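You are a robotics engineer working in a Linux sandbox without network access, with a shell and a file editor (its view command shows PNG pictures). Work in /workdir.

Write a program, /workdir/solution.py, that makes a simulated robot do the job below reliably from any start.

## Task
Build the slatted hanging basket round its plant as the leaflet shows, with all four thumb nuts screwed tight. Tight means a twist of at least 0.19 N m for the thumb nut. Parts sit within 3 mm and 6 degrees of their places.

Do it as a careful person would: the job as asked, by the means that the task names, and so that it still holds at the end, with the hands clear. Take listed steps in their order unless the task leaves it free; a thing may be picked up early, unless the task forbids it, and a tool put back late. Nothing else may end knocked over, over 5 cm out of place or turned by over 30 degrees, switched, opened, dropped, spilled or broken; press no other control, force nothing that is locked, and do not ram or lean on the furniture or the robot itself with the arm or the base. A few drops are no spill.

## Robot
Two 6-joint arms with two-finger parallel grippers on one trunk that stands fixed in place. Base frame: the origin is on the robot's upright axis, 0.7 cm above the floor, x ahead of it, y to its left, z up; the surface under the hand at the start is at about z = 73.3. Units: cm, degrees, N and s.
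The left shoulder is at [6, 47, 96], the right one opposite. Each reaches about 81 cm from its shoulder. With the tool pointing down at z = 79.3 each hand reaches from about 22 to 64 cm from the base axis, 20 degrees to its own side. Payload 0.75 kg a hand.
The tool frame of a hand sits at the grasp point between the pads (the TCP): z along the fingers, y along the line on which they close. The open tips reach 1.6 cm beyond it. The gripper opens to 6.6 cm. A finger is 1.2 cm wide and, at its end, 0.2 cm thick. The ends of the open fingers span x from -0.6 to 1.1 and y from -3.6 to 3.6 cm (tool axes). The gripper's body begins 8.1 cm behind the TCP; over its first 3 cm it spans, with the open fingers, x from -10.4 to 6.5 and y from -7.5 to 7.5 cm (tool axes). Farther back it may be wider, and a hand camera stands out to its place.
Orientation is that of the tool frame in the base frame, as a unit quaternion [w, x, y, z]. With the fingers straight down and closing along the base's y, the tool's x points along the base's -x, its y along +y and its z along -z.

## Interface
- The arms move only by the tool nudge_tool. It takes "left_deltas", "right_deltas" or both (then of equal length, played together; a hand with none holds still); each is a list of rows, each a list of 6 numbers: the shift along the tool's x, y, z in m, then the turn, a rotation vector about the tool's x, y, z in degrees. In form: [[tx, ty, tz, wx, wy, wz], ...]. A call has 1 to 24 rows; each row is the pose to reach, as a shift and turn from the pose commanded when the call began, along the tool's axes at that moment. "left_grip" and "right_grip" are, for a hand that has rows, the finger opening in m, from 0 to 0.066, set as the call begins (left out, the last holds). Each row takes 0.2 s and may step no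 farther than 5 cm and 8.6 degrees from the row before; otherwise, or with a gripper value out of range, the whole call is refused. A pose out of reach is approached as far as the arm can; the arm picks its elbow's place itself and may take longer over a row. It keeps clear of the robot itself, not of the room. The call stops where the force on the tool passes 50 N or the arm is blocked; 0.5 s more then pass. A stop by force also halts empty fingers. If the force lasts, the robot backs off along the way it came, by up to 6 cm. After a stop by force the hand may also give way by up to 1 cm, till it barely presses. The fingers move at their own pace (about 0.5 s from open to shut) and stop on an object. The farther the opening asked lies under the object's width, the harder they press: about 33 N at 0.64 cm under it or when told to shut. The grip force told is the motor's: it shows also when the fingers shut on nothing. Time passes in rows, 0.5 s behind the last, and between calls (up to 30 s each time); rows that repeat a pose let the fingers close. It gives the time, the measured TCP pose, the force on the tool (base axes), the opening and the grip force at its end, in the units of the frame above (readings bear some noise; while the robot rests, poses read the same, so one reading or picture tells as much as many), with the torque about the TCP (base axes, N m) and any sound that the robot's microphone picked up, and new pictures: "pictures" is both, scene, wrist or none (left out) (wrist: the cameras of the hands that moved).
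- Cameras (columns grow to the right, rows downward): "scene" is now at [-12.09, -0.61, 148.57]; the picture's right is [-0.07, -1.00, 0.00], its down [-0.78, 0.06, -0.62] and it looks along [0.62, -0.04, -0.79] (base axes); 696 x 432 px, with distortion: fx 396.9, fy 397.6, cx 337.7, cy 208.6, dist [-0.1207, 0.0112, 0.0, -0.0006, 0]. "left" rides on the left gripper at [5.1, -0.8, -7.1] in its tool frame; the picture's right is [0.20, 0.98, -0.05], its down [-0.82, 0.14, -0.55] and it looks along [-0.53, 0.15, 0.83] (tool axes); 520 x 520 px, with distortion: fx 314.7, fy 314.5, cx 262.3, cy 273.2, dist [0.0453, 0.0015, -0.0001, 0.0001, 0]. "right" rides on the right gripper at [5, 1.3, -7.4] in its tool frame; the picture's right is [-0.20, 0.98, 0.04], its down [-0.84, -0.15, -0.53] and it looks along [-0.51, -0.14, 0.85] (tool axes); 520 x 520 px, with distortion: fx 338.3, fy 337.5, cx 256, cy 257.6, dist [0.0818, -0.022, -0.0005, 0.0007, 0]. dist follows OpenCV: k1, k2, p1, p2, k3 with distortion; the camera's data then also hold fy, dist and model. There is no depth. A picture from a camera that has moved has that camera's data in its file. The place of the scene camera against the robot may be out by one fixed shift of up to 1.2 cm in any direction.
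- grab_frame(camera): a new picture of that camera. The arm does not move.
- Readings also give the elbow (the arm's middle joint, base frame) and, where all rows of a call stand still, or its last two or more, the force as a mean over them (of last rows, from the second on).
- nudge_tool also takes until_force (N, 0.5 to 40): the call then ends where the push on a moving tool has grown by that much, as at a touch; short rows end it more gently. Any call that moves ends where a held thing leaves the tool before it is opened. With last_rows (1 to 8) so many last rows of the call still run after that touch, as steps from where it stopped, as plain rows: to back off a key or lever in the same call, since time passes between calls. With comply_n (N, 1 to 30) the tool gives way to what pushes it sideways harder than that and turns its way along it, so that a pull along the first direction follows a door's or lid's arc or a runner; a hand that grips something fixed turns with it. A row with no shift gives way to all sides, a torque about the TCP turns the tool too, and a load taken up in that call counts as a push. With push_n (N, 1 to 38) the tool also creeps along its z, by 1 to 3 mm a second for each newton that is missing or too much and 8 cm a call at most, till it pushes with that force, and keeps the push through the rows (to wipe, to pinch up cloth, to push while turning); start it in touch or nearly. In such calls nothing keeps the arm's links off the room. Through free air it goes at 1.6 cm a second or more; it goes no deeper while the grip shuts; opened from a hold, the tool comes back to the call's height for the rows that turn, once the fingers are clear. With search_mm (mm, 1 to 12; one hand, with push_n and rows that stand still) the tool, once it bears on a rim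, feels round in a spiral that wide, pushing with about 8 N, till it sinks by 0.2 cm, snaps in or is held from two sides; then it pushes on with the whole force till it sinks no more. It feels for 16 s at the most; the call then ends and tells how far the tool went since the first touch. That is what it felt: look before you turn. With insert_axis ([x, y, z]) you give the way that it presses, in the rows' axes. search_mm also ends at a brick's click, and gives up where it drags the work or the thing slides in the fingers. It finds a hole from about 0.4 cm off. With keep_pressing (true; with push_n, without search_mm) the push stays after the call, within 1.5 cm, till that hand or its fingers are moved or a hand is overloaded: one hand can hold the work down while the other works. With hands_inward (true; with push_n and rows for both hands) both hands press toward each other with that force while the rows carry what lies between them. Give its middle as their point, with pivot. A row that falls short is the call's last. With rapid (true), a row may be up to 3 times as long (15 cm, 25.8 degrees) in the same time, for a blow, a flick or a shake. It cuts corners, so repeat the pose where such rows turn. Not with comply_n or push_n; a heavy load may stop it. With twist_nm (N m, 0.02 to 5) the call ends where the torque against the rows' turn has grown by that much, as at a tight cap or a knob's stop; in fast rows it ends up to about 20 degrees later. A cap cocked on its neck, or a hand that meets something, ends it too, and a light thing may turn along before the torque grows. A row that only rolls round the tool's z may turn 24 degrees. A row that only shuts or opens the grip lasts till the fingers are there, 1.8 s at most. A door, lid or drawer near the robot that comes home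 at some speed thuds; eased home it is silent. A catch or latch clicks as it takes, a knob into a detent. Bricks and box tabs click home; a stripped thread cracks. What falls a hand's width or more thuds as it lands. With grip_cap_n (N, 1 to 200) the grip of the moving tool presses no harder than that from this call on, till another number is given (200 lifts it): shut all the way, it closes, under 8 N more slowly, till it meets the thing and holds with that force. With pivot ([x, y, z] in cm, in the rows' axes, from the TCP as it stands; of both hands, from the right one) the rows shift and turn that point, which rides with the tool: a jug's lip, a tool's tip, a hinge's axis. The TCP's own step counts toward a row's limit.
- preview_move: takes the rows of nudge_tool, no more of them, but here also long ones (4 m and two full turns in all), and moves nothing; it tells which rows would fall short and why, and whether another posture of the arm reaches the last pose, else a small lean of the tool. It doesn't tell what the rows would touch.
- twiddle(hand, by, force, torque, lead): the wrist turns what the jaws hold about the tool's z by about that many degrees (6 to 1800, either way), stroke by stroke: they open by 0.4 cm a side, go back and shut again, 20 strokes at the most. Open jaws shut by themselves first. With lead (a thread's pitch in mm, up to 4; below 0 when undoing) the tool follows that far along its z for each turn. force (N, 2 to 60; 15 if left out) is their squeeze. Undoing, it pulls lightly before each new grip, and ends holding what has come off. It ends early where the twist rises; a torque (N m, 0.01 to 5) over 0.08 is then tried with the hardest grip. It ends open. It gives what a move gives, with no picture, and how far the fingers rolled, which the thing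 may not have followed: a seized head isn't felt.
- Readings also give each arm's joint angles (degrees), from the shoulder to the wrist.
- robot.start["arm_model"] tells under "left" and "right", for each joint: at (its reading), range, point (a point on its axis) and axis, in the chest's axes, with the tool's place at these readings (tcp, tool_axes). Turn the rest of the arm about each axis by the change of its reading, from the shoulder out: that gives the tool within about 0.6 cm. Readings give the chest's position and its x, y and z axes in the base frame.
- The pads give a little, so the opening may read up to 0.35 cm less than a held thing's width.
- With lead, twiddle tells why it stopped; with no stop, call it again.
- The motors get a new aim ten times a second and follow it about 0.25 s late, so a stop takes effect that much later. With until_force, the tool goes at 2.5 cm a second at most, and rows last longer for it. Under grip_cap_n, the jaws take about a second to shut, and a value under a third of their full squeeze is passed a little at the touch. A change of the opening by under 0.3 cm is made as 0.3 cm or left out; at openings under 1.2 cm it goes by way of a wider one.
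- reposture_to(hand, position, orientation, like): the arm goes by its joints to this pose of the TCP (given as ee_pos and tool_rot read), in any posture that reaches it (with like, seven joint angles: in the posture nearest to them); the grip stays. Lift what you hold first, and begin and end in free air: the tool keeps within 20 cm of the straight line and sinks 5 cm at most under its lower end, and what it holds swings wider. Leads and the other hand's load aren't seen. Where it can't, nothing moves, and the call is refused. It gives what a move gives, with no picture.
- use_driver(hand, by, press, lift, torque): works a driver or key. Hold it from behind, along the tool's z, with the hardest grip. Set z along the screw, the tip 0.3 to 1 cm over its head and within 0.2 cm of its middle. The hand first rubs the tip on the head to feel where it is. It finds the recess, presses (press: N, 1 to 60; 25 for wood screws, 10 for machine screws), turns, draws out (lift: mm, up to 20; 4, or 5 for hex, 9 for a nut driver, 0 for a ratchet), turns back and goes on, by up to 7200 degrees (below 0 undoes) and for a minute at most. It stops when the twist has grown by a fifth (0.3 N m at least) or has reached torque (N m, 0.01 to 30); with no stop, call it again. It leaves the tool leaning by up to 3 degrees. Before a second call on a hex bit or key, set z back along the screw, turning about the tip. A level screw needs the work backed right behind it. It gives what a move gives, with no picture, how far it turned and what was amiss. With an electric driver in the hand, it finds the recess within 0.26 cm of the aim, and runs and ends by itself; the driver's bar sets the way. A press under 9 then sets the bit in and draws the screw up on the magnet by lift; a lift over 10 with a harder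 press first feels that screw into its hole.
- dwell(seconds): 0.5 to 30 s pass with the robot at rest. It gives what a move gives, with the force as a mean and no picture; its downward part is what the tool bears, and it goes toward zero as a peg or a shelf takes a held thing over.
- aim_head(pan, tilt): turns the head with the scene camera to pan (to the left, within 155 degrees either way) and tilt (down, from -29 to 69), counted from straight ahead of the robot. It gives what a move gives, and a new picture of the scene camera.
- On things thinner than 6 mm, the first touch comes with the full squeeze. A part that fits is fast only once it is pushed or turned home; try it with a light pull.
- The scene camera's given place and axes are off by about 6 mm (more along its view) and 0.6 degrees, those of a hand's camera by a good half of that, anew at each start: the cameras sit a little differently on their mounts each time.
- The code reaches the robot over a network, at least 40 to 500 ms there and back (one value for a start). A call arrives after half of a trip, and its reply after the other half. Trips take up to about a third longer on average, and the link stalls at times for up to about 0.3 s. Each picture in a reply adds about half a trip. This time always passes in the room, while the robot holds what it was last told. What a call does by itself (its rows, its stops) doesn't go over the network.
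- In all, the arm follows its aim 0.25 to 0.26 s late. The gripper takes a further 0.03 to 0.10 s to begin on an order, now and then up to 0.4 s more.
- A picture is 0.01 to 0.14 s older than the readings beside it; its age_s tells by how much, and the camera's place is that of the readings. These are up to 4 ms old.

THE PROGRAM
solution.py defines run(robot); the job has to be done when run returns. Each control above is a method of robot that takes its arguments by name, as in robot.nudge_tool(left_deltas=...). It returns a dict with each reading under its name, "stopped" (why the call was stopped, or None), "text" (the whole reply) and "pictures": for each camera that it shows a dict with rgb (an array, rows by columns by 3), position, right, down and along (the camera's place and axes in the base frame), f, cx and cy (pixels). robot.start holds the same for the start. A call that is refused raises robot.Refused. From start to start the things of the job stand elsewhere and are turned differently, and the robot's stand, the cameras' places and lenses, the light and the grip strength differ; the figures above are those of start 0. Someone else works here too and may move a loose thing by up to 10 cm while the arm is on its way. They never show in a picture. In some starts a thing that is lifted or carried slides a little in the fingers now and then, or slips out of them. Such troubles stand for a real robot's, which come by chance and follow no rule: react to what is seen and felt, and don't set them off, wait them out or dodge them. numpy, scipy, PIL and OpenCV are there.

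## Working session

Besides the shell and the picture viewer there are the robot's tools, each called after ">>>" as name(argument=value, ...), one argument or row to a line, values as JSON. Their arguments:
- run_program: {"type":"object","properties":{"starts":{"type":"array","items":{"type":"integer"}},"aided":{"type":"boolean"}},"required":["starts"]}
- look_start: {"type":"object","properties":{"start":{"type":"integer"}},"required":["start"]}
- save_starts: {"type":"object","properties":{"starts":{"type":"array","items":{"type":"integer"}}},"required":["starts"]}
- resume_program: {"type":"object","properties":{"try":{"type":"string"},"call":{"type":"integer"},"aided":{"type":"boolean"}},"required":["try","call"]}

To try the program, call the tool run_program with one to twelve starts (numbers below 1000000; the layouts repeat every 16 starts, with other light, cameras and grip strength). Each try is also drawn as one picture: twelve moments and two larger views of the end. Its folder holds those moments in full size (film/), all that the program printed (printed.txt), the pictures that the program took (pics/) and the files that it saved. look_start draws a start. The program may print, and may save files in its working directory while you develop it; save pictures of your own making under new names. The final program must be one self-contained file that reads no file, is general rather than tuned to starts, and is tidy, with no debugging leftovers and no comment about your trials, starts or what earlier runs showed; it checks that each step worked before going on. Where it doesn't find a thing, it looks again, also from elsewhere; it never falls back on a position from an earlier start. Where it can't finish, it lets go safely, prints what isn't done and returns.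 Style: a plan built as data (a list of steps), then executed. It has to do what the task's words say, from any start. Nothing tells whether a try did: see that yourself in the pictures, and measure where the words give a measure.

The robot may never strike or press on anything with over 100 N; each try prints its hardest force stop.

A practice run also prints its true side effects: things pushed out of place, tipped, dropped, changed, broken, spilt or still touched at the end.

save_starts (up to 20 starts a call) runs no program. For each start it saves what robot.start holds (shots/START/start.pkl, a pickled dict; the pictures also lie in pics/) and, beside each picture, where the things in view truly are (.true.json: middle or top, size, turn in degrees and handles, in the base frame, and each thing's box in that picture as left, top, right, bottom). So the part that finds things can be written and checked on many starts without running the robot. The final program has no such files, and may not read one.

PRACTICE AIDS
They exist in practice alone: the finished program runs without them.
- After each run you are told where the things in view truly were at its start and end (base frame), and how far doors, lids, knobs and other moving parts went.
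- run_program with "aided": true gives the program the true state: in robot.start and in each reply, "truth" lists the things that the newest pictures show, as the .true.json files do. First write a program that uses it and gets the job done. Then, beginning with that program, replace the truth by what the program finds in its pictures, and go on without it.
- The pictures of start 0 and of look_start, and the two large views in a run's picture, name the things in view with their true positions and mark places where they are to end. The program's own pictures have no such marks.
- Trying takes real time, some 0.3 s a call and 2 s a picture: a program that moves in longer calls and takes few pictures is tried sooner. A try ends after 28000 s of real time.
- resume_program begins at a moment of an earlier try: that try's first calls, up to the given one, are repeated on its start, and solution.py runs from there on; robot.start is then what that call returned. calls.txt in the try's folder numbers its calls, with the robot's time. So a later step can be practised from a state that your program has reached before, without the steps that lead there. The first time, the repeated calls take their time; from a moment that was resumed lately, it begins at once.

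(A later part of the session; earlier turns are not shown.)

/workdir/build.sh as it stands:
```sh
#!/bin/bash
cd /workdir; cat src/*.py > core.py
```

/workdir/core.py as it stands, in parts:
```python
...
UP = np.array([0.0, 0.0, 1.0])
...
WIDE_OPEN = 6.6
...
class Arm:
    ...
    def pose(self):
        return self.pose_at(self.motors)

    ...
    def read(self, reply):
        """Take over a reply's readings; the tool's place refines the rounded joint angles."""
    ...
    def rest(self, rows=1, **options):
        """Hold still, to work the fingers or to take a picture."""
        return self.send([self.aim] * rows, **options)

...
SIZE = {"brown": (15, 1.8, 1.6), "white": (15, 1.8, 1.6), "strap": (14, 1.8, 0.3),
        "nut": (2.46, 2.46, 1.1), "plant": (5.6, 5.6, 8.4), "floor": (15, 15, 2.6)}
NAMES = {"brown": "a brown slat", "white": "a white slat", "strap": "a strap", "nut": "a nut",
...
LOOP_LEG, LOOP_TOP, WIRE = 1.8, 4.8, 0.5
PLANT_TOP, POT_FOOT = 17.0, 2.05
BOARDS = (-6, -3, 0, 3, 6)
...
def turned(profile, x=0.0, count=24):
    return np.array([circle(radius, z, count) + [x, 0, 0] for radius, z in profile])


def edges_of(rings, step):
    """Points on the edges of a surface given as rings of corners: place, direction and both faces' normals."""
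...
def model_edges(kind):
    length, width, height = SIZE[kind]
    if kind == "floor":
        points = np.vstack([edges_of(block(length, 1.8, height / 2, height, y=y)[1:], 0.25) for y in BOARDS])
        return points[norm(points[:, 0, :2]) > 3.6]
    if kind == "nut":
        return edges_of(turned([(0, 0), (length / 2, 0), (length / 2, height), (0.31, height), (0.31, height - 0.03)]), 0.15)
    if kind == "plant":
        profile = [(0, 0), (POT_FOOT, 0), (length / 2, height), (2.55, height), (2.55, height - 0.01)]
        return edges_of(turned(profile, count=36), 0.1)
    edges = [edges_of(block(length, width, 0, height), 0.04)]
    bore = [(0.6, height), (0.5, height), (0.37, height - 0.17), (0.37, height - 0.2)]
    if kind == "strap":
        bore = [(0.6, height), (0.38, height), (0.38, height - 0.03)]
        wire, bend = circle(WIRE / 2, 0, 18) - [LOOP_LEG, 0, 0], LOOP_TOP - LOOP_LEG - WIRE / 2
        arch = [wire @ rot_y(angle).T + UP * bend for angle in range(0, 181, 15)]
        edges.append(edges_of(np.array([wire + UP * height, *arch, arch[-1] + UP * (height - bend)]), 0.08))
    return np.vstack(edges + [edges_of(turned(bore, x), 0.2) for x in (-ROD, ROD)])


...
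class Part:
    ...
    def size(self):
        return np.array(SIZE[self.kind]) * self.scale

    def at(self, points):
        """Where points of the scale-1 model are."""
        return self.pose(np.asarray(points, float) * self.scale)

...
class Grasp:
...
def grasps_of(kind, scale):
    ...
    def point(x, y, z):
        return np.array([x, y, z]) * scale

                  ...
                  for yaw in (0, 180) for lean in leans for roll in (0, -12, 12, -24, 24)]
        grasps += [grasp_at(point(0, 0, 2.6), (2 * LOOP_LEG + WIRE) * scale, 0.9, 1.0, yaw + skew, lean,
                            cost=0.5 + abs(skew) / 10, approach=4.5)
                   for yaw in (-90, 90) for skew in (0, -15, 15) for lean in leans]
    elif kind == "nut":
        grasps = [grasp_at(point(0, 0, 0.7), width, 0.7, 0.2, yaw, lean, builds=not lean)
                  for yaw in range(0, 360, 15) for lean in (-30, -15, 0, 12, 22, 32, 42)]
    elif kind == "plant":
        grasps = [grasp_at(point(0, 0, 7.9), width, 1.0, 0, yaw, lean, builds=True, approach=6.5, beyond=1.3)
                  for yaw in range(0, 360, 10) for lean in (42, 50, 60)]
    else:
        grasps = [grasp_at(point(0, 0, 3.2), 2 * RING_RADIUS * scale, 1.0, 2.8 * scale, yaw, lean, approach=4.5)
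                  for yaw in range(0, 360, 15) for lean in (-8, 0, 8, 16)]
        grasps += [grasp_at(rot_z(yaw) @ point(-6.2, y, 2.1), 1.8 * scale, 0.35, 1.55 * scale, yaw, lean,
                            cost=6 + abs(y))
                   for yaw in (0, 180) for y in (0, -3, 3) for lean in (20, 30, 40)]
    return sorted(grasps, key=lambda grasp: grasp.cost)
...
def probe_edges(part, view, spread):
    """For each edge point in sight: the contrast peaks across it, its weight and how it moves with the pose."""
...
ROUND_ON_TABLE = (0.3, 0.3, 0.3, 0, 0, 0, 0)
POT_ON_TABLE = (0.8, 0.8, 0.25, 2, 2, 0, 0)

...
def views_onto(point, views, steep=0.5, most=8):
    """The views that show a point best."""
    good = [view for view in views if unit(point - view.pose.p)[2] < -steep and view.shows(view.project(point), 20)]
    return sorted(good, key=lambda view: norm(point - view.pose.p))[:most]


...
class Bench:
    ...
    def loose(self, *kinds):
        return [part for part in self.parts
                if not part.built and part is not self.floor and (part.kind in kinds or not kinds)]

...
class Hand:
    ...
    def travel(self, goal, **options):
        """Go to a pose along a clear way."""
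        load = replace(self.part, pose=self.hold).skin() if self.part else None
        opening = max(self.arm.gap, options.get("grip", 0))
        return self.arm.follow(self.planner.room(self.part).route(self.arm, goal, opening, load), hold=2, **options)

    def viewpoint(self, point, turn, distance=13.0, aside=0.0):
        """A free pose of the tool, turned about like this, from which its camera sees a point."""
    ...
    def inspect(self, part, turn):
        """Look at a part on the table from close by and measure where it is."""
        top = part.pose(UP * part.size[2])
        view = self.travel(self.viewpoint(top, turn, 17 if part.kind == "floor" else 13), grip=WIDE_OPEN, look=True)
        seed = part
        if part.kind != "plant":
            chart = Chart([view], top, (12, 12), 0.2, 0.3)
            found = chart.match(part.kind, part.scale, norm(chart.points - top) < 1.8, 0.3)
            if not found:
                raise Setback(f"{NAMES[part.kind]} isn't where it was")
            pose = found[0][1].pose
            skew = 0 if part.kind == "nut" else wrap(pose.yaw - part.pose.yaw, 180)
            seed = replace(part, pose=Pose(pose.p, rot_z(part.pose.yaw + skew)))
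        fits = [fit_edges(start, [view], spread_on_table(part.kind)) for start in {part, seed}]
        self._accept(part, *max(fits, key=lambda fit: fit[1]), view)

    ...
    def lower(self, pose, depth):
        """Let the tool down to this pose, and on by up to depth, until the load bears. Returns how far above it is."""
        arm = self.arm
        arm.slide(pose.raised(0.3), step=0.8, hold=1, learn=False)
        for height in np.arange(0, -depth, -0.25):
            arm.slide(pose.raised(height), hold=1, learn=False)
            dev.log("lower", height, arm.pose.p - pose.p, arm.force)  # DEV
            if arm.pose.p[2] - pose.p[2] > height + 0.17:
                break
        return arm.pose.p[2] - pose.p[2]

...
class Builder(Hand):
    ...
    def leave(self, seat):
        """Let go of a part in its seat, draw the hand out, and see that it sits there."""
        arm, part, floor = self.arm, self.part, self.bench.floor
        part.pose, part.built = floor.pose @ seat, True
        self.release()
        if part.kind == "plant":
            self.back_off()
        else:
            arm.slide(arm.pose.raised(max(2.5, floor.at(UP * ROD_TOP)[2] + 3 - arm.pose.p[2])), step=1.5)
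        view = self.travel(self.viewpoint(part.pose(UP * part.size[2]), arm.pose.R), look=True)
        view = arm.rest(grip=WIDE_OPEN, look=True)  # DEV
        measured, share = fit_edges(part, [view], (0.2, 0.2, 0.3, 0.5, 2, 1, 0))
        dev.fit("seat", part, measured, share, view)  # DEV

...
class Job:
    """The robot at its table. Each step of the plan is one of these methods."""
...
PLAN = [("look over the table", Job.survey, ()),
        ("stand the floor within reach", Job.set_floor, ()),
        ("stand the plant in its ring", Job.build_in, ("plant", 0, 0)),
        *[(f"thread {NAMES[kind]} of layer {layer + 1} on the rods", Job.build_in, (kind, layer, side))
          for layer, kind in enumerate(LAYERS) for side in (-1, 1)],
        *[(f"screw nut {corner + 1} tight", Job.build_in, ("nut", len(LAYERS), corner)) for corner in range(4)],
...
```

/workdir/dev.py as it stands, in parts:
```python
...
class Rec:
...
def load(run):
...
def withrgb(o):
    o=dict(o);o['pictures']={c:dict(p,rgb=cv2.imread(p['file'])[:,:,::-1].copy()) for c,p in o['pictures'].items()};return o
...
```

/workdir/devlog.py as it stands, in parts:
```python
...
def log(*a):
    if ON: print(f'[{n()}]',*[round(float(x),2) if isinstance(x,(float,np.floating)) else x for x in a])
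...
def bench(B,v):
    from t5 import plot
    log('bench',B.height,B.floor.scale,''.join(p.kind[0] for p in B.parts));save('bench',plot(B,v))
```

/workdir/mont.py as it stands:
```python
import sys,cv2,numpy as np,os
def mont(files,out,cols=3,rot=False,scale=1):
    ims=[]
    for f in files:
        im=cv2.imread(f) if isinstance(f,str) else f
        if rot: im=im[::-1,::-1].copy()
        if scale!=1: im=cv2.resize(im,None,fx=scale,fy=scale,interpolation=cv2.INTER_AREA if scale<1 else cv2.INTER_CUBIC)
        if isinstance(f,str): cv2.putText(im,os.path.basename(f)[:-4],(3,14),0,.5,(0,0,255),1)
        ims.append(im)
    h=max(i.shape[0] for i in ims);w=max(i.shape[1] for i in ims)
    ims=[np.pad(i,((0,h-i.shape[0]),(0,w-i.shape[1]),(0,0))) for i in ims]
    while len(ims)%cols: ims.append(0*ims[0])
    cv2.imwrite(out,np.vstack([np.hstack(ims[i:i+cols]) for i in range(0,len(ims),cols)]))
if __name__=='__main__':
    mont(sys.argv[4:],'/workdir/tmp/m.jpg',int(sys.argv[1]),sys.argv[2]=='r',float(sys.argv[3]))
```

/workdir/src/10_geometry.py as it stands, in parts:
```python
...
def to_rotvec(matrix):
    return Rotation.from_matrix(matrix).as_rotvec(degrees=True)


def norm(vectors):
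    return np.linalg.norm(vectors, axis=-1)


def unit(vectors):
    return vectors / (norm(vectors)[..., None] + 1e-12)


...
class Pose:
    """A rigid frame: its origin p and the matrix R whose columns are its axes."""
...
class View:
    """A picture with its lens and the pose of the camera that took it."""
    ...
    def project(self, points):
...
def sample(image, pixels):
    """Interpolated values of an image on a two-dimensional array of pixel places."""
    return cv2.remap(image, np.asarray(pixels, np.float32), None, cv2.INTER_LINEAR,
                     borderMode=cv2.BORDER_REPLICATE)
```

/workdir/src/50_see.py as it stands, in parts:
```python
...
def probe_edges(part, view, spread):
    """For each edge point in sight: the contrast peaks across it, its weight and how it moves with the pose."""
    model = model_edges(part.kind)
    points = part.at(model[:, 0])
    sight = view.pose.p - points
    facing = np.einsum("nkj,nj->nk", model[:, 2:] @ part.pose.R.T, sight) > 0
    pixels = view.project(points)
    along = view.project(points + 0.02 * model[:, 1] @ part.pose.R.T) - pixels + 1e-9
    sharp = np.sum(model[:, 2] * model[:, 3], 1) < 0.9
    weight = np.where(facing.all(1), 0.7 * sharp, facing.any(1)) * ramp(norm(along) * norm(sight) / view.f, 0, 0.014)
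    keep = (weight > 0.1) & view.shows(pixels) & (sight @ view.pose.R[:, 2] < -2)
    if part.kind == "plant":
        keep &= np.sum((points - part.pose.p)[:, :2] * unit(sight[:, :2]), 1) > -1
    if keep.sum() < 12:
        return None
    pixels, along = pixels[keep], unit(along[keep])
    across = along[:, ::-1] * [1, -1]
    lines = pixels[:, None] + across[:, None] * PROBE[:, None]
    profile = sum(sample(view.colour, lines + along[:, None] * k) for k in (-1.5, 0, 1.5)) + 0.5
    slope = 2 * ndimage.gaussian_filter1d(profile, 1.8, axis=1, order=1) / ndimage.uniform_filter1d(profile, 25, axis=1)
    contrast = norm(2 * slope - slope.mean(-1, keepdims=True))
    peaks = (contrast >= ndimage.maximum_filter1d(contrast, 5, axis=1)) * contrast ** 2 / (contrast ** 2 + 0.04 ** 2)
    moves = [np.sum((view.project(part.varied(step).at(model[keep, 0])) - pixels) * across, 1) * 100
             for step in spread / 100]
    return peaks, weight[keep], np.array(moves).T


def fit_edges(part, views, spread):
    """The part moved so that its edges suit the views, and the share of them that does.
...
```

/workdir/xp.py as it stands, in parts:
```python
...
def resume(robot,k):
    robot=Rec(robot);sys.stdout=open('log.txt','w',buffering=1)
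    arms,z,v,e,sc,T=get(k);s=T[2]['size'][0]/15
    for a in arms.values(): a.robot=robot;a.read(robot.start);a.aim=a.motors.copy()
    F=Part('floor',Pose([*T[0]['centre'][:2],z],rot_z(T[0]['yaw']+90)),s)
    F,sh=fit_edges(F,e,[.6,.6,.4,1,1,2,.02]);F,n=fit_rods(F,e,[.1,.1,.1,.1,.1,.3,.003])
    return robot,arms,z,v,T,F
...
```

```bash
cd /workdir; cat > harness.py <<'E'
import sys,os,pickle,traceback,time
import core,devlog
from core import *
from dev import Rec
def begin(robot,resume=None):
    robot=devlog.robot=Rec(robot);sys.stdout=open('log.txt','w',buffering=1);first=0
    if resume:
        first,job=pickle.load(open(f'/workdir/runs/{resume[0]}/ck{resume[1]}.pkl','rb'));robot.n=resume[1];job.robot=robot
        for a in job.arms.values(): a.robot=robot;a.read(robot.start)
    else: job=Job(robot)
    return robot,job,first
def run(robot,resume=None,last=99):
    out=sys.stdout;robot,job,first=begin(robot,resume);t0=time.time()
    try:
        for k,(title,action,args) in list(enumerate(PLAN))[first:last]:
            devlog.log('=== STEP',k,title,'t',robot.last['clock'],'real',round(time.time()-t0))
            if k: pickle.dump((k,job),open(f'ck{robot.n}.pkl','wb'))
            action(job,*args)
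    except BaseException as e:
        traceback.print_exc(file=sys.stdout);print('ENDED at',k,robot.n,repr(e)[:200],file=out)
E
cat > solution.py <<'E'
import sys; sys.path.insert(0,'/workdir')
import harness
def run(robot): harness.run(robot)
E
./build.sh; head -5 runs/011_start19/calls.txt | cut -c1-150
```

```text
1 0.8 s nudge_tool
2 1.6 s reposture_to
3 6.2 s nudge_tool
4 6.9 s nudge_tool
5 7.7 s nudge_tool
```

>>> run_program(
  starts=[19,5,22,30],
  aided=true,
)

```text
start 19: the program ran to its end; ended at 137 s after 51 calls; force stops 0; side effects: sb plant is still touched; picture: runs/012_start19/film.png
truly, at the start (base frame, cm): slatted basket floor middle [45.7, -27.6, 80.4], turned -92.0 degrees; potted calibrachoa middle [62.1, -19.3, 81.8], turned -120.0 degrees; brown slat middle [55.0, -46.7, 74.4], turned -161.0 degrees; brown slat middle [56.0, -71.1, 74.4], turned 1.0 degrees; brown slat middle [45.3, -16.2, 74.4], turned -173.0 degrees; brown slat middle [36.8, -45.1, 74.4], turned -2.0 degrees; white slat middle [41.7, -4.6, 74.4], turned 176.0 degrees; white slat middle [46.7, -10.4, 74.4], turned 9.0 degrees; white slat middle [35.9, 15.0, 74.4], turned 31.0 degrees; white slat middle [36.5, -40.6, 74.4], turned 1.0 degrees; brown slat middle [60.9, 6.4, 74.4], turned -89.0 degrees; brown slat middle [36.4, -57.8, 74.4], turned -8.0 degrees; brown slat middle [50.0, 5.8, 74.4], turned 158.0 degrees; brown slat middle [33.6, -67.1, 74.4], turned -43.0 degrees; hanger strap middle [60.5, -8.9, 76.0], turned 53.0 degrees; hanger strap middle [54.1, -61.0, 76.0], turned -151.0 degrees
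truly, at the end (base frame, cm): slatted basket floor middle [45.7, -27.6, 80.4], turned -92.0 degrees; potted calibrachoa middle [61.7, -19.3, 83.1], turned -120.0 degrees; brown slat middle [55.0, -46.7, 74.4], turned -161.0 degrees; brown slat middle [56.0, -71.1, 74.4], turned 1.0 degrees; brown slat middle [45.3, -16.2, 74.4], turned -173.0 degrees; brown slat middle [36.8, -45.1, 74.4], turned -2.0 degrees; white slat middle [41.7, -4.6, 74.4], turned 176.0 degrees; white slat middle [46.7, -10.4, 74.4], turned 9.0 degrees; white slat middle [35.9, 15.0, 74.4], turned 31.0 degrees; white slat middle [36.5, -40.6, 74.4], turned 1.0 degrees; brown slat middle [60.9, 6.4, 74.4], turned -89.0 degrees; brown slat middle [36.4, -57.8, 74.4], turned -8.0 degrees; brown slat middle [50.0, 5.8, 74.4], turned 158.0 degrees; brown slat middle [33.6, -67.1, 74.4], turned -43.0 degrees; hanger strap middle [60.5, -8.9, 76.0], turned 53.0 degrees; hanger strap middle [54.1, -61.0, 76.0], turned -151.0 degrees
ENDED at 2 51 Setback('the plant has slid in the fingers')

start 5: the program ran to its end; ended at 142 s after 48 calls; force stops 0; side effects: sb plant is still touched; picture: runs/012_start5/film.png
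truly, at the start (base frame, cm): slatted basket floor middle [40.8, -22.9, 80.3], turned -87.0 degrees; potted calibrachoa middle [28.2, -18.9, 81.7], turned -79.0 degrees; brown slat middle [36.3, -51.3, 74.1], turned -173.0 degrees; brown slat middle [56.5, -21.2, 74.1], turned -101.0 degrees; brown slat middle [35.0, 5.7, 74.1], turned 4.0 degrees; brown slat middle [32.4, -38.4, 74.1], turned 25.0 degrees; white slat middle [33.5, 1.2, 74.1], turned 175.0 degrees; white slat middle [29.3, -70.5, 74.1], turned -171.0 degrees; white slat middle [47.6, 22.6, 74.1], turned 174.0 degrees; white slat middle [38.3, -60.3, 74.1], turned 16.0 degrees; brown slat middle [36.1, 11.8, 74.1], turned -7.0 degrees; brown slat middle [34.2, -45.3, 74.1], turned -166.0 degrees; brown slat middle [43.6, 15.3, 74.1], turned 164.0 degrees; brown slat middle [33.9, -5.5, 74.1], turned 180.0 degrees; hanger strap middle [52.7, 2.7, 75.7], turned 93.0 degrees; hanger strap middle [55.3, -45.1, 75.7], turned -56.0 degrees
truly, at the end (base frame, cm): slatted basket floor middle [40.8, -22.9, 80.3], turned -87.0 degrees; potted calibrachoa middle [28.2, -19.1, 83.9], turned -79.0 degrees; brown slat middle [36.3, -51.3, 74.1], turned -173.0 degrees; brown slat middle [56.5, -21.2, 74.1], turned -101.0 degrees; brown slat middle [35.0, 5.7, 74.1], turned 4.0 degrees; brown slat middle [32.4, -38.4, 74.1], turned 25.0 degrees; white slat middle [33.5, 1.2, 74.1], turned 175.0 degrees; white slat middle [29.3, -70.5, 74.1], turned -171.0 degrees; white slat middle [47.6, 22.6, 74.1], turned 174.0 degrees; white slat middle [38.3, -60.3, 74.1], turned 16.0 degrees; brown slat middle [36.1, 11.8, 74.1], turned -7.0 degrees; brown slat middle [34.2, -45.3, 74.1], turned -166.0 degrees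; brown slat middle [43.6, 15.3, 74.1], turned 164.0 degrees; brown slat middle [33.9, -5.5, 74.1], turned 180.0 degrees; hanger strap middle [52.7, 2.7, 75.7], turned 93.0 degrees; hanger strap middle [55.3, -45.1, 75.7], turned -56.0 degrees
ENDED at 2 48 Setback('the plant has slid in the fingers')

start 22: the program ran to its end; ended at 174 s after 66 calls; force stops 0; side effects: sb plant is still touched; picture: runs/012_start22/film.png
truly, at the start (base frame, cm): slatted basket floor middle [40.8, -17.4, 79.8], turned -61.0 degrees; potted calibrachoa middle [54.8, -24.5, 81.1], turned 48.0 degrees; brown slat middle [36.8, -3.2, 73.9], turned -158.0 degrees; brown slat middle [41.1, -58.3, 73.9], turned 178.0 degrees; brown slat middle [52.7, -13.0, 73.9], turned -87.0 degrees; brown slat middle [35.2, 16.3, 73.9], turned -20.0 degrees; white slat middle [29.1, 1.7, 73.9], turned -2.0 degrees; white slat middle [60.4, -47.0, 73.9], turned -155.0 degrees; white slat middle [25.1, -57.3, 73.9], turned -95.0 degrees; white slat middle [26.9, -16.5, 73.9], turned -88.0 degrees; brown slat middle [29.5, -33.0, 73.9], turned 29.0 degrees; brown slat middle [30.5, -45.1, 73.9], turned -3.0 degrees; brown slat middle [38.7, 7.5, 73.9], turned 168.0 degrees; brown slat middle [50.8, 20.7, 73.9], turned 33.0 degrees; hanger strap middle [57.8, 3.8, 75.4], turned -88.0 degrees; hanger strap middle [53.4, -37.4, 75.4], turned 136.0 degrees
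truly, at the end (base frame, cm): slatted basket floor middle [40.8, -17.4, 79.8], turned -61.0 degrees; potted calibrachoa middle [54.9, -24.5, 83.6], turned 48.0 degrees; brown slat middle [36.8, -3.2, 73.9], turned -158.0 degrees; brown slat middle [41.1, -58.3, 73.9], turned 178.0 degrees; brown slat middle [48.8, -47.5, 73.9], turned -75.0 degrees; brown slat middle [35.2, 16.3, 73.9], turned -20.0 degrees; white slat middle [29.1, 1.7, 73.9], turned -2.0 degrees; white slat middle [60.4, -47.0, 73.9], turned -155.0 degrees; white slat middle [25.1, -57.3, 73.9], turned -95.0 degrees; white slat middle [26.9, -16.5, 73.9], turned -88.0 degrees; brown slat middle [29.5, -33.0, 73.9], turned 29.0 degrees; brown slat middle [30.5, -45.1, 73.9], turned -3.0 degrees; brown slat middle [38.7, 7.5, 73.9], turned 168.0 degrees; brown slat middle [50.8, 20.7, 73.9], turned 33.0 degrees; hanger strap middle [57.8, 3.8, 75.4], turned -88.0 degrees; hanger strap middle [53.4, -37.4, 75.4], turned 136.0 degrees
ENDED at 2 66 Setback('the plant has slid in the fingers')

start 30: the program ran to its end; ended at 183 s after 66 calls; force stops 0; side effects: sb plant is still touched; picture: runs/012_start30/film.png
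truly, at the start (base frame, cm): slatted basket floor middle [48.8, -37.5, 81.6], turned -101.0 degrees; potted calibrachoa middle [35.8, -28.3, 83.1], turned 166.0 degrees; brown slat middle [37.0, -64.6, 75.5], turned -176.0 degrees; brown slat middle [35.3, -47.4, 75.5], turned -6.0 degrees; brown slat middle [40.9, -9.0, 75.5], turned -6.0 degrees; brown slat middle [47.2, -22.8, 75.5], turned 4.0 degrees; white slat middle [52.7, -53.3, 75.5], turned 52.0 degrees; white slat middle [36.6, -53.7, 75.5], turned 171.0 degrees; white slat middle [52.6, -11.7, 75.5], turned -104.0 degrees; white slat middle [38.7, -15.0, 75.5], turned 164.0 degrees; brown slat middle [40.9, -1.8, 75.5], turned -12.0 degrees; brown slat middle [52.7, -80.1, 75.5], turned 138.0 degrees; brown slat middle [57.6, 8.4, 75.5], turned -12.0 degrees; brown slat middle [32.4, -86.2, 75.5], turned -104.0 degrees; hanger strap middle [63.1, -16.4, 77.1], turned -129.0 degrees; hanger strap middle [30.3, -36.8, 77.1], turned 90.0 degrees
truly, at the end (base frame, cm): slatted basket floor middle [48.7, -37.5, 81.6], turned -101.0 degrees; potted calibrachoa middle [35.7, -28.4, 85.3], turned 166.0 degrees; brown slat middle [37.0, -64.6, 75.5], turned -176.0 degrees; brown slat middle [35.3, -47.4, 75.5], turned -6.0 degrees; brown slat middle [40.9, -9.0, 75.5], turned -6.0 degrees; brown slat middle [47.2, -22.8, 75.5], turned 4.0 degrees; white slat middle [52.7, -53.3, 75.5], turned 52.0 degrees; white slat middle [36.6, -53.7, 75.5], turned 171.0 degrees; white slat middle [52.6, -11.7, 75.5], turned -104.0 degrees; white slat middle [38.7, -15.0, 75.5], turned 164.0 degrees; brown slat middle [40.9, -1.8, 75.5], turned -12.0 degrees; brown slat middle [52.7, -80.1, 75.5], turned 138.0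 degrees; brown slat middle [57.6, 8.4, 75.5], turned -12.0 degrees; brown slat middle [32.4, -86.2, 75.5], turned -104.0 degrees; hanger strap middle [63.1, -16.4, 77.1], turned -129.0 degrees; hanger strap middle [30.3, -36.8, 77.1], turned 90.0 degrees
ENDED at 2 66 Setback('the plant has slid in the fingers')
```

```bash
cd /workdir; for s in 19 5 22 30; do grep '^\[' runs/012_start$s/log.txt; echo; done; python mont.py 4 n 0.9 $(for s in 19 22 30; do ls runs/012_start$s/d/* | tail -4; done)
```

```text
[0] === STEP 0 look over the table t 0.0 real 0
[37] bench 73.31 0.96 fpbbbbbbbbwwwwssnnnn
[37] === STEP 1 stand the floor within reach t 89.2 real 88
[37] SITE right [ 45.13 -27.73  73.39] [ 45.13 -27.73  73.39] 0.0
[38] look floor share 0.95 [ 0.05 -0.02  0.  ] [-0.49  0.14  0.1 ] z 73.39
[41] floor floor share 0.95 [-0.01  0.02  0.01] [ 0.19 -0.11  0.02]
[41] rods [0, 3, 0, 1, 0, 1, 2, 3, 1, 2] [ 0.   -0.    0.05] [ 0.16 -0.23  0.05]
[41] === STEP 2 stand the plant in its ring t 120.0 real 104
[41] TAKE plant [ 61.11 -19.7   73.64] 1.4 1.4 drop 0
[42] look plant share 0.84 [ 0.37 -0.52  0.13] [-1.8  -2.87  0.  ] z 73.76
[43] look plant share 0.73 [0.07 0.29 0.03] [-0.8   0.24  0.  ] z 73.78
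[49] at grasp [ 0.02  0.01 -0.1 ] [ 1.1 -0.3  0.5]
[50] gap 5.32 5.36
[51] hold plant share 0.0 [0. 0. 0.] [0. 0. 0.]

[0] === STEP 0 look over the table t 0.0 real 0
[36] bench 73.44 0.98 fpbbbbbbbbwwwwssnnnn
[36] === STEP 1 stand the floor within reach t 94.4 real 93
[36] SITE right [ 40.6  -23.21  73.53] [ 40.6  -23.21  73.53] 0.0
[38] look floor share 0.94 [-0.04 -0.03  0.07] [ 0.3   0.5  -0.02] z 73.6
[41] floor floor share 0.94 [-0.01 -0.    0.13] [ 0.13 -0.02 -0.  ]
[41] rods [1, 2, 2, 0, 1, 2, 0, 2, 3] [ 0.05 -0.05 -0.04] [-0.32 -0.18 -0.01]
[41] === STEP 2 stand the plant in its ring t 126.7 real 110
[41] TAKE plant [ 28.07 -19.3   73.63] 1.47 1.4 drop 0
[42] look plant share 0.91 [-0.19 -0.64  0.2 ] [-3.66  1.49 -0.  ] z 73.84
[43] look plant share 0.78 [0.03 0.29 0.12] [-1.87  0.06 -0.  ] z 73.96
[46] at grasp [ 0.01 -0.05  0.  ] [-1.2 -0.6  0.8]
[47] gap 5.39 5.51
[48] hold plant share 0.0 [0. 0. 0.] [0. 0. 0.]

[0] === STEP 0 look over the table t 0.0 real 0
[37] bench 72.87 0.95 fpbbbbbbbbwwwwssnnnn
[37] === STEP 1 stand the floor within reach t 90.7 real 92
[37] SITE right [ 40.88 -17.26  72.98] [ 40.88 -17.26  72.98] 0.0
[37] MOVE right brown [ 52.8  -12.7   72.87] to [ 48.6  -47.2   72.87] 105.0 0.0
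[39] look brown share 0.79 [-0.05 -0.08 -0.09] [ 0.02 -0.02 -0.26] z 72.78
[41] look brown share 0.79 [-0.05  0.06  0.06] [-0.09  0.07  0.03] z 72.84
[46] at grasp [-0.07 -0.1  -0.04] [-1.2 -0.5  2. ]
[47] gap 1.6 1.7
[52] lower 0.0 [ 0.22 -0.14  0.24] [-0.5  0.3  1.4]
[56] look floor share 0.91 [-0.02  0.01  0.06] [-0.07 -0.14 -0.06] z 73.04
[59] floor floor share 0.94 [ 0.05 -0.   -0.04] [0.3  0.08 0.03]
[59] rods [1, 2, 3, 0, 1, 2, 3, 0, 1, 2, 3, 0, 2, 3] [0.02 0.01 0.06] [-0.05  0.1  -0.02]
[59] === STEP 2 stand the plant in its ring t 158.9 real 133
[59] TAKE plant [ 54.69 -24.43  73.18] 1.4 1.4 drop 0
[60] look plant share 0.79 [ 0.01 -0.39  0.06] [-2.93 -0.15 -0.  ] z 73.24
[61] look plant share 0.77 [0.04 0.1  0.07] [-1.98  1.63  0.  ] z 73.31
[64] at grasp [ 0.02 -0.01 -0.09] [-3.1 -2.2  1.7]
[65] gap 5.19 5.3
[66] hold plant share 0.0 [0. 0. 0.] [0. 0. 0.]

[0] === STEP 0 look over the table t 0.0 real 0
[37] bench 74.73 0.98 fpbbbbbbbbwwwwssnnnn
[37] === STEP 1 stand the floor within reach t 98.2 real 93
[37] SITE right [ 48.94 -37.54  74.84] [ 48.94 -37.54  74.84] 0.0
[37] MOVE right nut [ 66.3  -31.3   74.73] to [ 43.2  -70.6   74.73] -30.0 1.07
[39] look nut share 0.9 [ 0.46 -0.32  0.2 ] [0. 0. 0.] z 74.92
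[40] look nut share 0.84 [ 0.04 -0.03  0.02] [0. 0. 0.] z 74.95
[46] at grasp [-0.04  0.03 -0.09] [-6.  -2.6  0.1]
[47] gap 2.42 2.41
[52] lower 0.0 [ 0.05 -0.17  0.19] [-0.3  0.7  5. ]
[56] look floor share 0.93 [ 0.03 -0.02  0.04] [ 0.16  0.03 -0.03] z 74.88
[59] floor floor share 0.91 [-0.02  0.01 -0.07] [-0.1   0.14  0.08]
[59] rods [0, 3, 0, 1, 3, 0, 2, 3, 0, 1, 2] [ 0.03 -0.02  0.07] [-0.06 -0.34 -0.05]
[59] === STEP 2 stand the plant in its ring t 167.0 real 134
[59] TAKE plant [ 35.92 -28.49  74.82] 1.61 1.4 drop 0
[60] look plant share 0.76 [-0.22 -0.48  0.35] [-3.6   0.17 -0.  ] z 75.17
[61] look plant share 0.76 [0.03 0.15 0.15] [-1.39  0.63  0.  ] z 75.31
[64] at grasp [0.06 0.09 0.01] [-2.4 -1.1  1.7]
[65] gap 5.4 5.48
[66] hold plant share 0.0 [0. 0. 0.] [0. 0. 0.]
```

View /workdir/tmp/m.jpg

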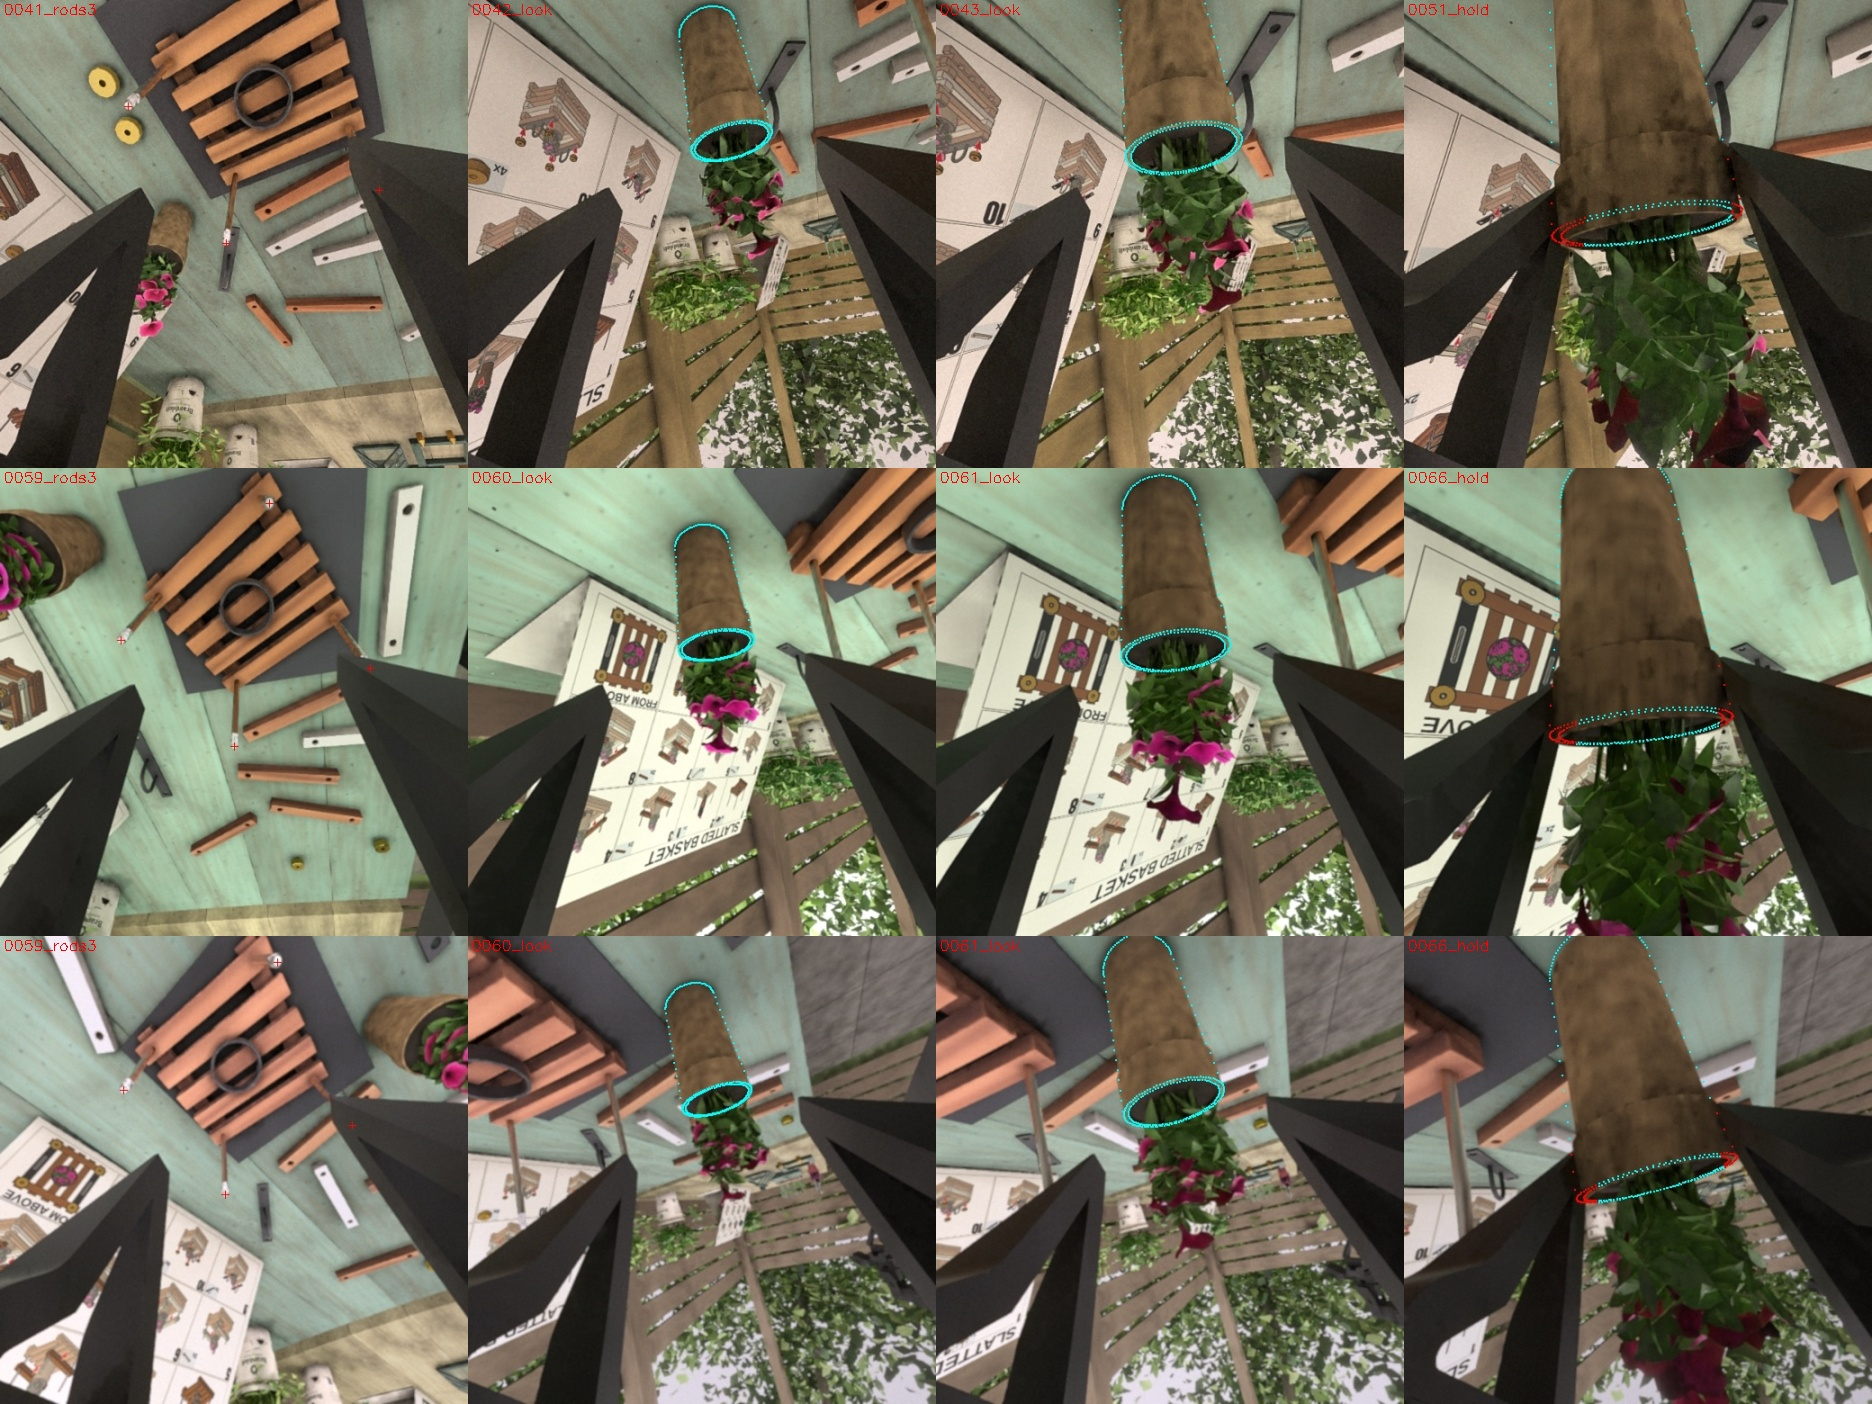

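```bash
cd /workdir; python - <<'E'
p='src/50_see.py';s=open(p).read()
s=s.replace("keep &= np.sum((points - part.pose.p)[:, :2] * unit(sight[:, :2]), 1) > -1","keep &= np.sum(model[:, 0, :2] * unit((sight @ part.pose.R)[:, :2]), 1) > -0.3")
open(p,'w').write(s)
E
./build.sh; cat > lj.py <<'E'
"""load a run's job checkpoint and its views"""
from cv import *; from mont import mont
def job(run,ck=None):
    cks=sorted(int(f.split('/ck')[-1][:-4]) for f in glob.glob(f'/workdir/runs/{run}/ck*.pkl'))
    ck=max(c for c in cks if ck is None or c<=ck)
    return pickle.load(open(f'/workdir/runs/{run}/ck{ck}.pkl','rb'))[1]
_L={}
def calls(run):
    if run not in _L: _L[run]=dev.load('/workdir/runs/'+run)
    return _L[run]
def view(run,J,n,first=0):
    o=calls(run)[n-first][2];c=list(o['pictures'])[0];a=J.arms[c];a.read(o);return View(dev.withrgb(o)['pictures'][c],a)
E
cat > t10.py <<'E'
from lj import *
o=[]
for run,ns in (('012_start19',(42,43)),('012_start5',(42,43)),('012_start22',(60,61)),('012_start30',(60,61))):
    J=job(run);P=J.bench.loose('plant')[0];vs=[view(run,J,n) for n in ns];al=[view(run,J,n) for n in range(5,ns[0]) if calls(run)[n][2]['pictures']]
    P.pose=Pose(P.pose.p);P,sh=fit_edges(P,vs+views_onto(P.at(UP*4),al,.3),(.4,.4,.2,0,0,0,0));print(sh,P.pose.p,J.bench.height,J.bench.floor.pose.p,[t for t in calls(run)[0][2]['truth'] if 'pot' in t['name']][0]['size'],P.scale)
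    v=vs[0];d=unit((P.pose.p-v.pose.p)*[1,1,0]);side=np.cross(d,UP);D=norm((P.pose.p-v.pose.p)[:2])
    r,z=np.meshgrid(np.arange(-4,4,.02),np.arange(9.5,-1,-.02));X=P.at(r[...,None]*side*np.sqrt(1-(r[...,None]/D)**2)-d*(r*r/D)[...,None]+z[...,None]*UP)
    im=sample(v.rgb,v.project(X))[...,::-1].copy()
    for rr in (-3,-2.5,-2,2,2.5,3): im[::4,int((rr+4)*50)]=(0,0,255)
    for zz in range(10): im[int((9.5-zz)*50),::4]=(255,0,0)
    o.append(im)
mont(o,'tmp/m.jpg',4)
E
python t10.py
```

```text
0.598050208071993 [ 61.65 -19.61  73.69] 73.30736506508117 [ 45.09 -27.72  73.45] [5.4, 5.4, 16.3] 0.9577032691494903
0.5859109056619046 [ 27.91 -19.16  73.75] 73.44029130280636 [ 40.61 -23.28  73.69] [5.5, 5.5, 16.7] 0.9833027556888799
0.5620505026293101 [ 54.96 -24.45  73.4 ] 72.8738220396863 [ 40.91 -17.23  73.06] [5.3, 5.3, 16.1] 0.9463042672531793
0.5954377058864976 [ 35.98 -28.43  74.6 ] 74.72621928388384 [ 48.92 -37.5   74.88] [5.5, 5.5, 16.7] 0.9793586874967996
```

View /workdir/tmp/m.jpg

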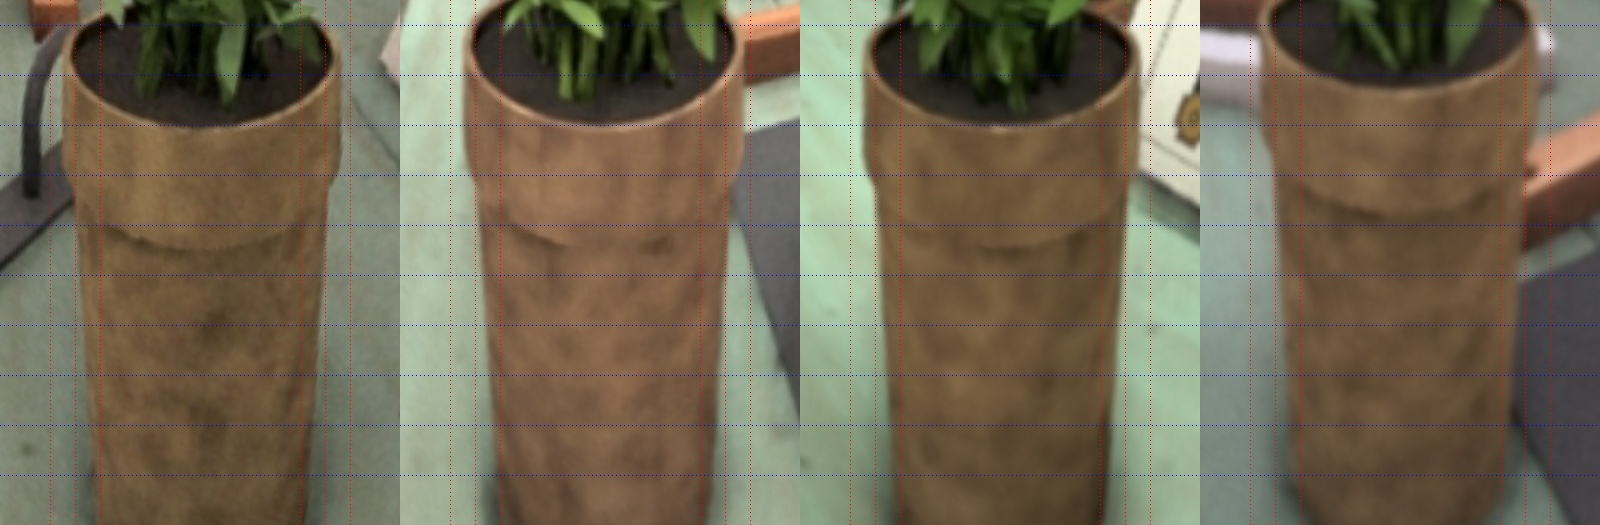

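```bash
cd /workdir; cat > t10.py <<'E'
from lj import *; import core
D=[]
for run,ns in (('012_start19',(42,43)),('012_start5',(42,43)),('012_start22',(60,61)),('012_start30',(60,61))):
    J=job(run);P=J.bench.loose('plant')[0];vs=[view(run,J,n) for n in ns];al=[view(run,J,n) for n in range(5,ns[0]) if calls(run)[n][2]['pictures']]
    vs+=views_onto(P.at(UP*4),[v for v in al if v.side=='right'],.3,4)
    P.pose=Pose(P.pose.p);P,sh=fit_edges(P,vs,(.4,.4,.2,0,0,0,0));D.append((P,vs,J.bench.floor.pose.p[2]))
def merit(q,pr=False):
    r0,r1,z1,r2,r3,H,ri=q;E=edges_of(turned([(0,0),(r0,0),(r1,z1),(r2,z1+.01),(r3,H),(ri,H),(ri,H-.01)],count=36),.1);core.model_edges=lambda k:E
    m=[]
    for P,vs,z in D:
        Q,sh=fit_edges(P,vs,(.25,.25,.25,0,0,0,0))
        pk,w,_=(np.concatenate(c) for c in zip(*filter(None,[probe_edges(Q,v,np.eye(7)[:1]) for v in vs])))
        m.append(np.average((pk*np.exp(-.5*(PROBE/1.2)**2)).max(1),weights=w))
        if pr: print(round(sh,2),Q.pose.p,round(Q.pose.p[2]-z,2),to_rotvec(fit_edges(Q,vs[:2],(.2,.2,.2,2,2,0,0))[0].pose.R))
    return np.mean(m)
q=np.array([2.1,2.6,6.4,2.8,2.8,8.6,2.62]);b=merit(q,True)
for st in (1,.5):
    for i,d in enumerate([.07,.06,.25,.06,.05,.25,.06]):
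        for sg in(1,-1):
            while True:
                t=q.copy();t[i]+=sg*d*st;m=merit(t)
                if m>b: b,q=m,t
                else: break
    print(q,b)
merit(q,True)
E
python t10.py
```

```text
0.63 [ 61.67 -19.57  73.52] 0.07 [-0.23  0.01  0.  ]
0.62 [ 27.96 -19.16  73.73] 0.04 [-0.08 -0.28  0.  ]
0.53 [ 55.01 -24.41  73.23] 0.17 [-1.84  1.55  0.  ]
0.55 [ 35.98 -28.44  75.08] 0.21 [-1.55  0.67  0.  ]
[2.24 2.72 6.65 2.8  2.8  8.85 2.68] 0.6165801584709876
[2.17 2.72 6.78 2.8  2.82 8.85 2.62] 0.6543278993941837
0.77 [ 61.67 -19.57  73.28] -0.17 [-0.36  0.22  0.  ]
0.72 [ 27.96 -19.15  73.49] -0.2 [-0.01 -0.32  0.  ]
0.7 [ 55.02 -24.4   72.99] -0.07 [-0.38  0.53  0.  ]
0.68 [ 35.99 -28.44  74.83] -0.05 [-0.09  0.08  0.  ]
```

```bash
cd /workdir; cat > ed.py <<'E'
def rep(f,a,b,n=1):
    p='/workdir/src/'+[x for x in __import__('os').listdir('/workdir/src') if x.startswith(str(f).zfill(2))][0];s=open(p).read()
    assert a in s,(f,a);open(p,'w').write(s.replace(a,b) if n==0 else s.replace(a,b,n))
def between(f,a,b,new):
    p='/workdir/src/'+[x for x in __import__('os').listdir('/workdir/src') if x.startswith(str(f).zfill(2))][0];s=open(p).read()
    i=s.index(a);j=s.index(b,i) if b else len(s);open(p,'w').write(s[:i]+new+s[j:])
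E
python - <<'E'
from ed import *
rep(40,'(5.6, 5.6, 8.4)','(5.6, 5.6, 8.8)');rep(40,'17.0, 2.05','17.0, 2.19')
rep(40,'(POT_FOOT, 0), (length / 2, height), (2.55, height), (2.55, height - 0.01)]','(POT_FOOT, 0), (2.72, 6.7), (2.8, 6.71), (2.82, height), (2.62, height), (2.62, height - 0.01)]')
rep(40,'point(0, 0, 7.9), width','point(0, 0, 8.0), width')
rep(80,'''        view = self.travel(self.viewpoint(top, turn, 17 if part.kind == "floor" else 13), grip=WIDE_OPEN, look=True)
''','''        distance = 17 if part.kind in ("floor", "plant") else 13
        view = self.travel(self.viewpoint((part.pose.p + top) / 2, turn, distance), grip=WIDE_OPEN, look=True)
''')
rep(80,'> height + 0.17','> height + 0.3')
rep(85,'self.viewpoint(part.pose(UP * part.size[2]), arm.pose.R)','self.viewpoint(part.pose(UP * part.size[2] / 2), arm.pose.R, 16), grip=WIDE_OPEN')
rep(85,'        view = arm.rest(grip=WIDE_OPEN, look=True)  # DEV\n','')
rep(60,'POT_ON_TABLE = (0.8, 0.8, 0.25, 2, 2, 0, 0)','POT_ON_TABLE = (0.8, 0.8, 0.25, 0.7, 0.7, 0, 0)')
E
./build.sh
```

```text
(no output)
```

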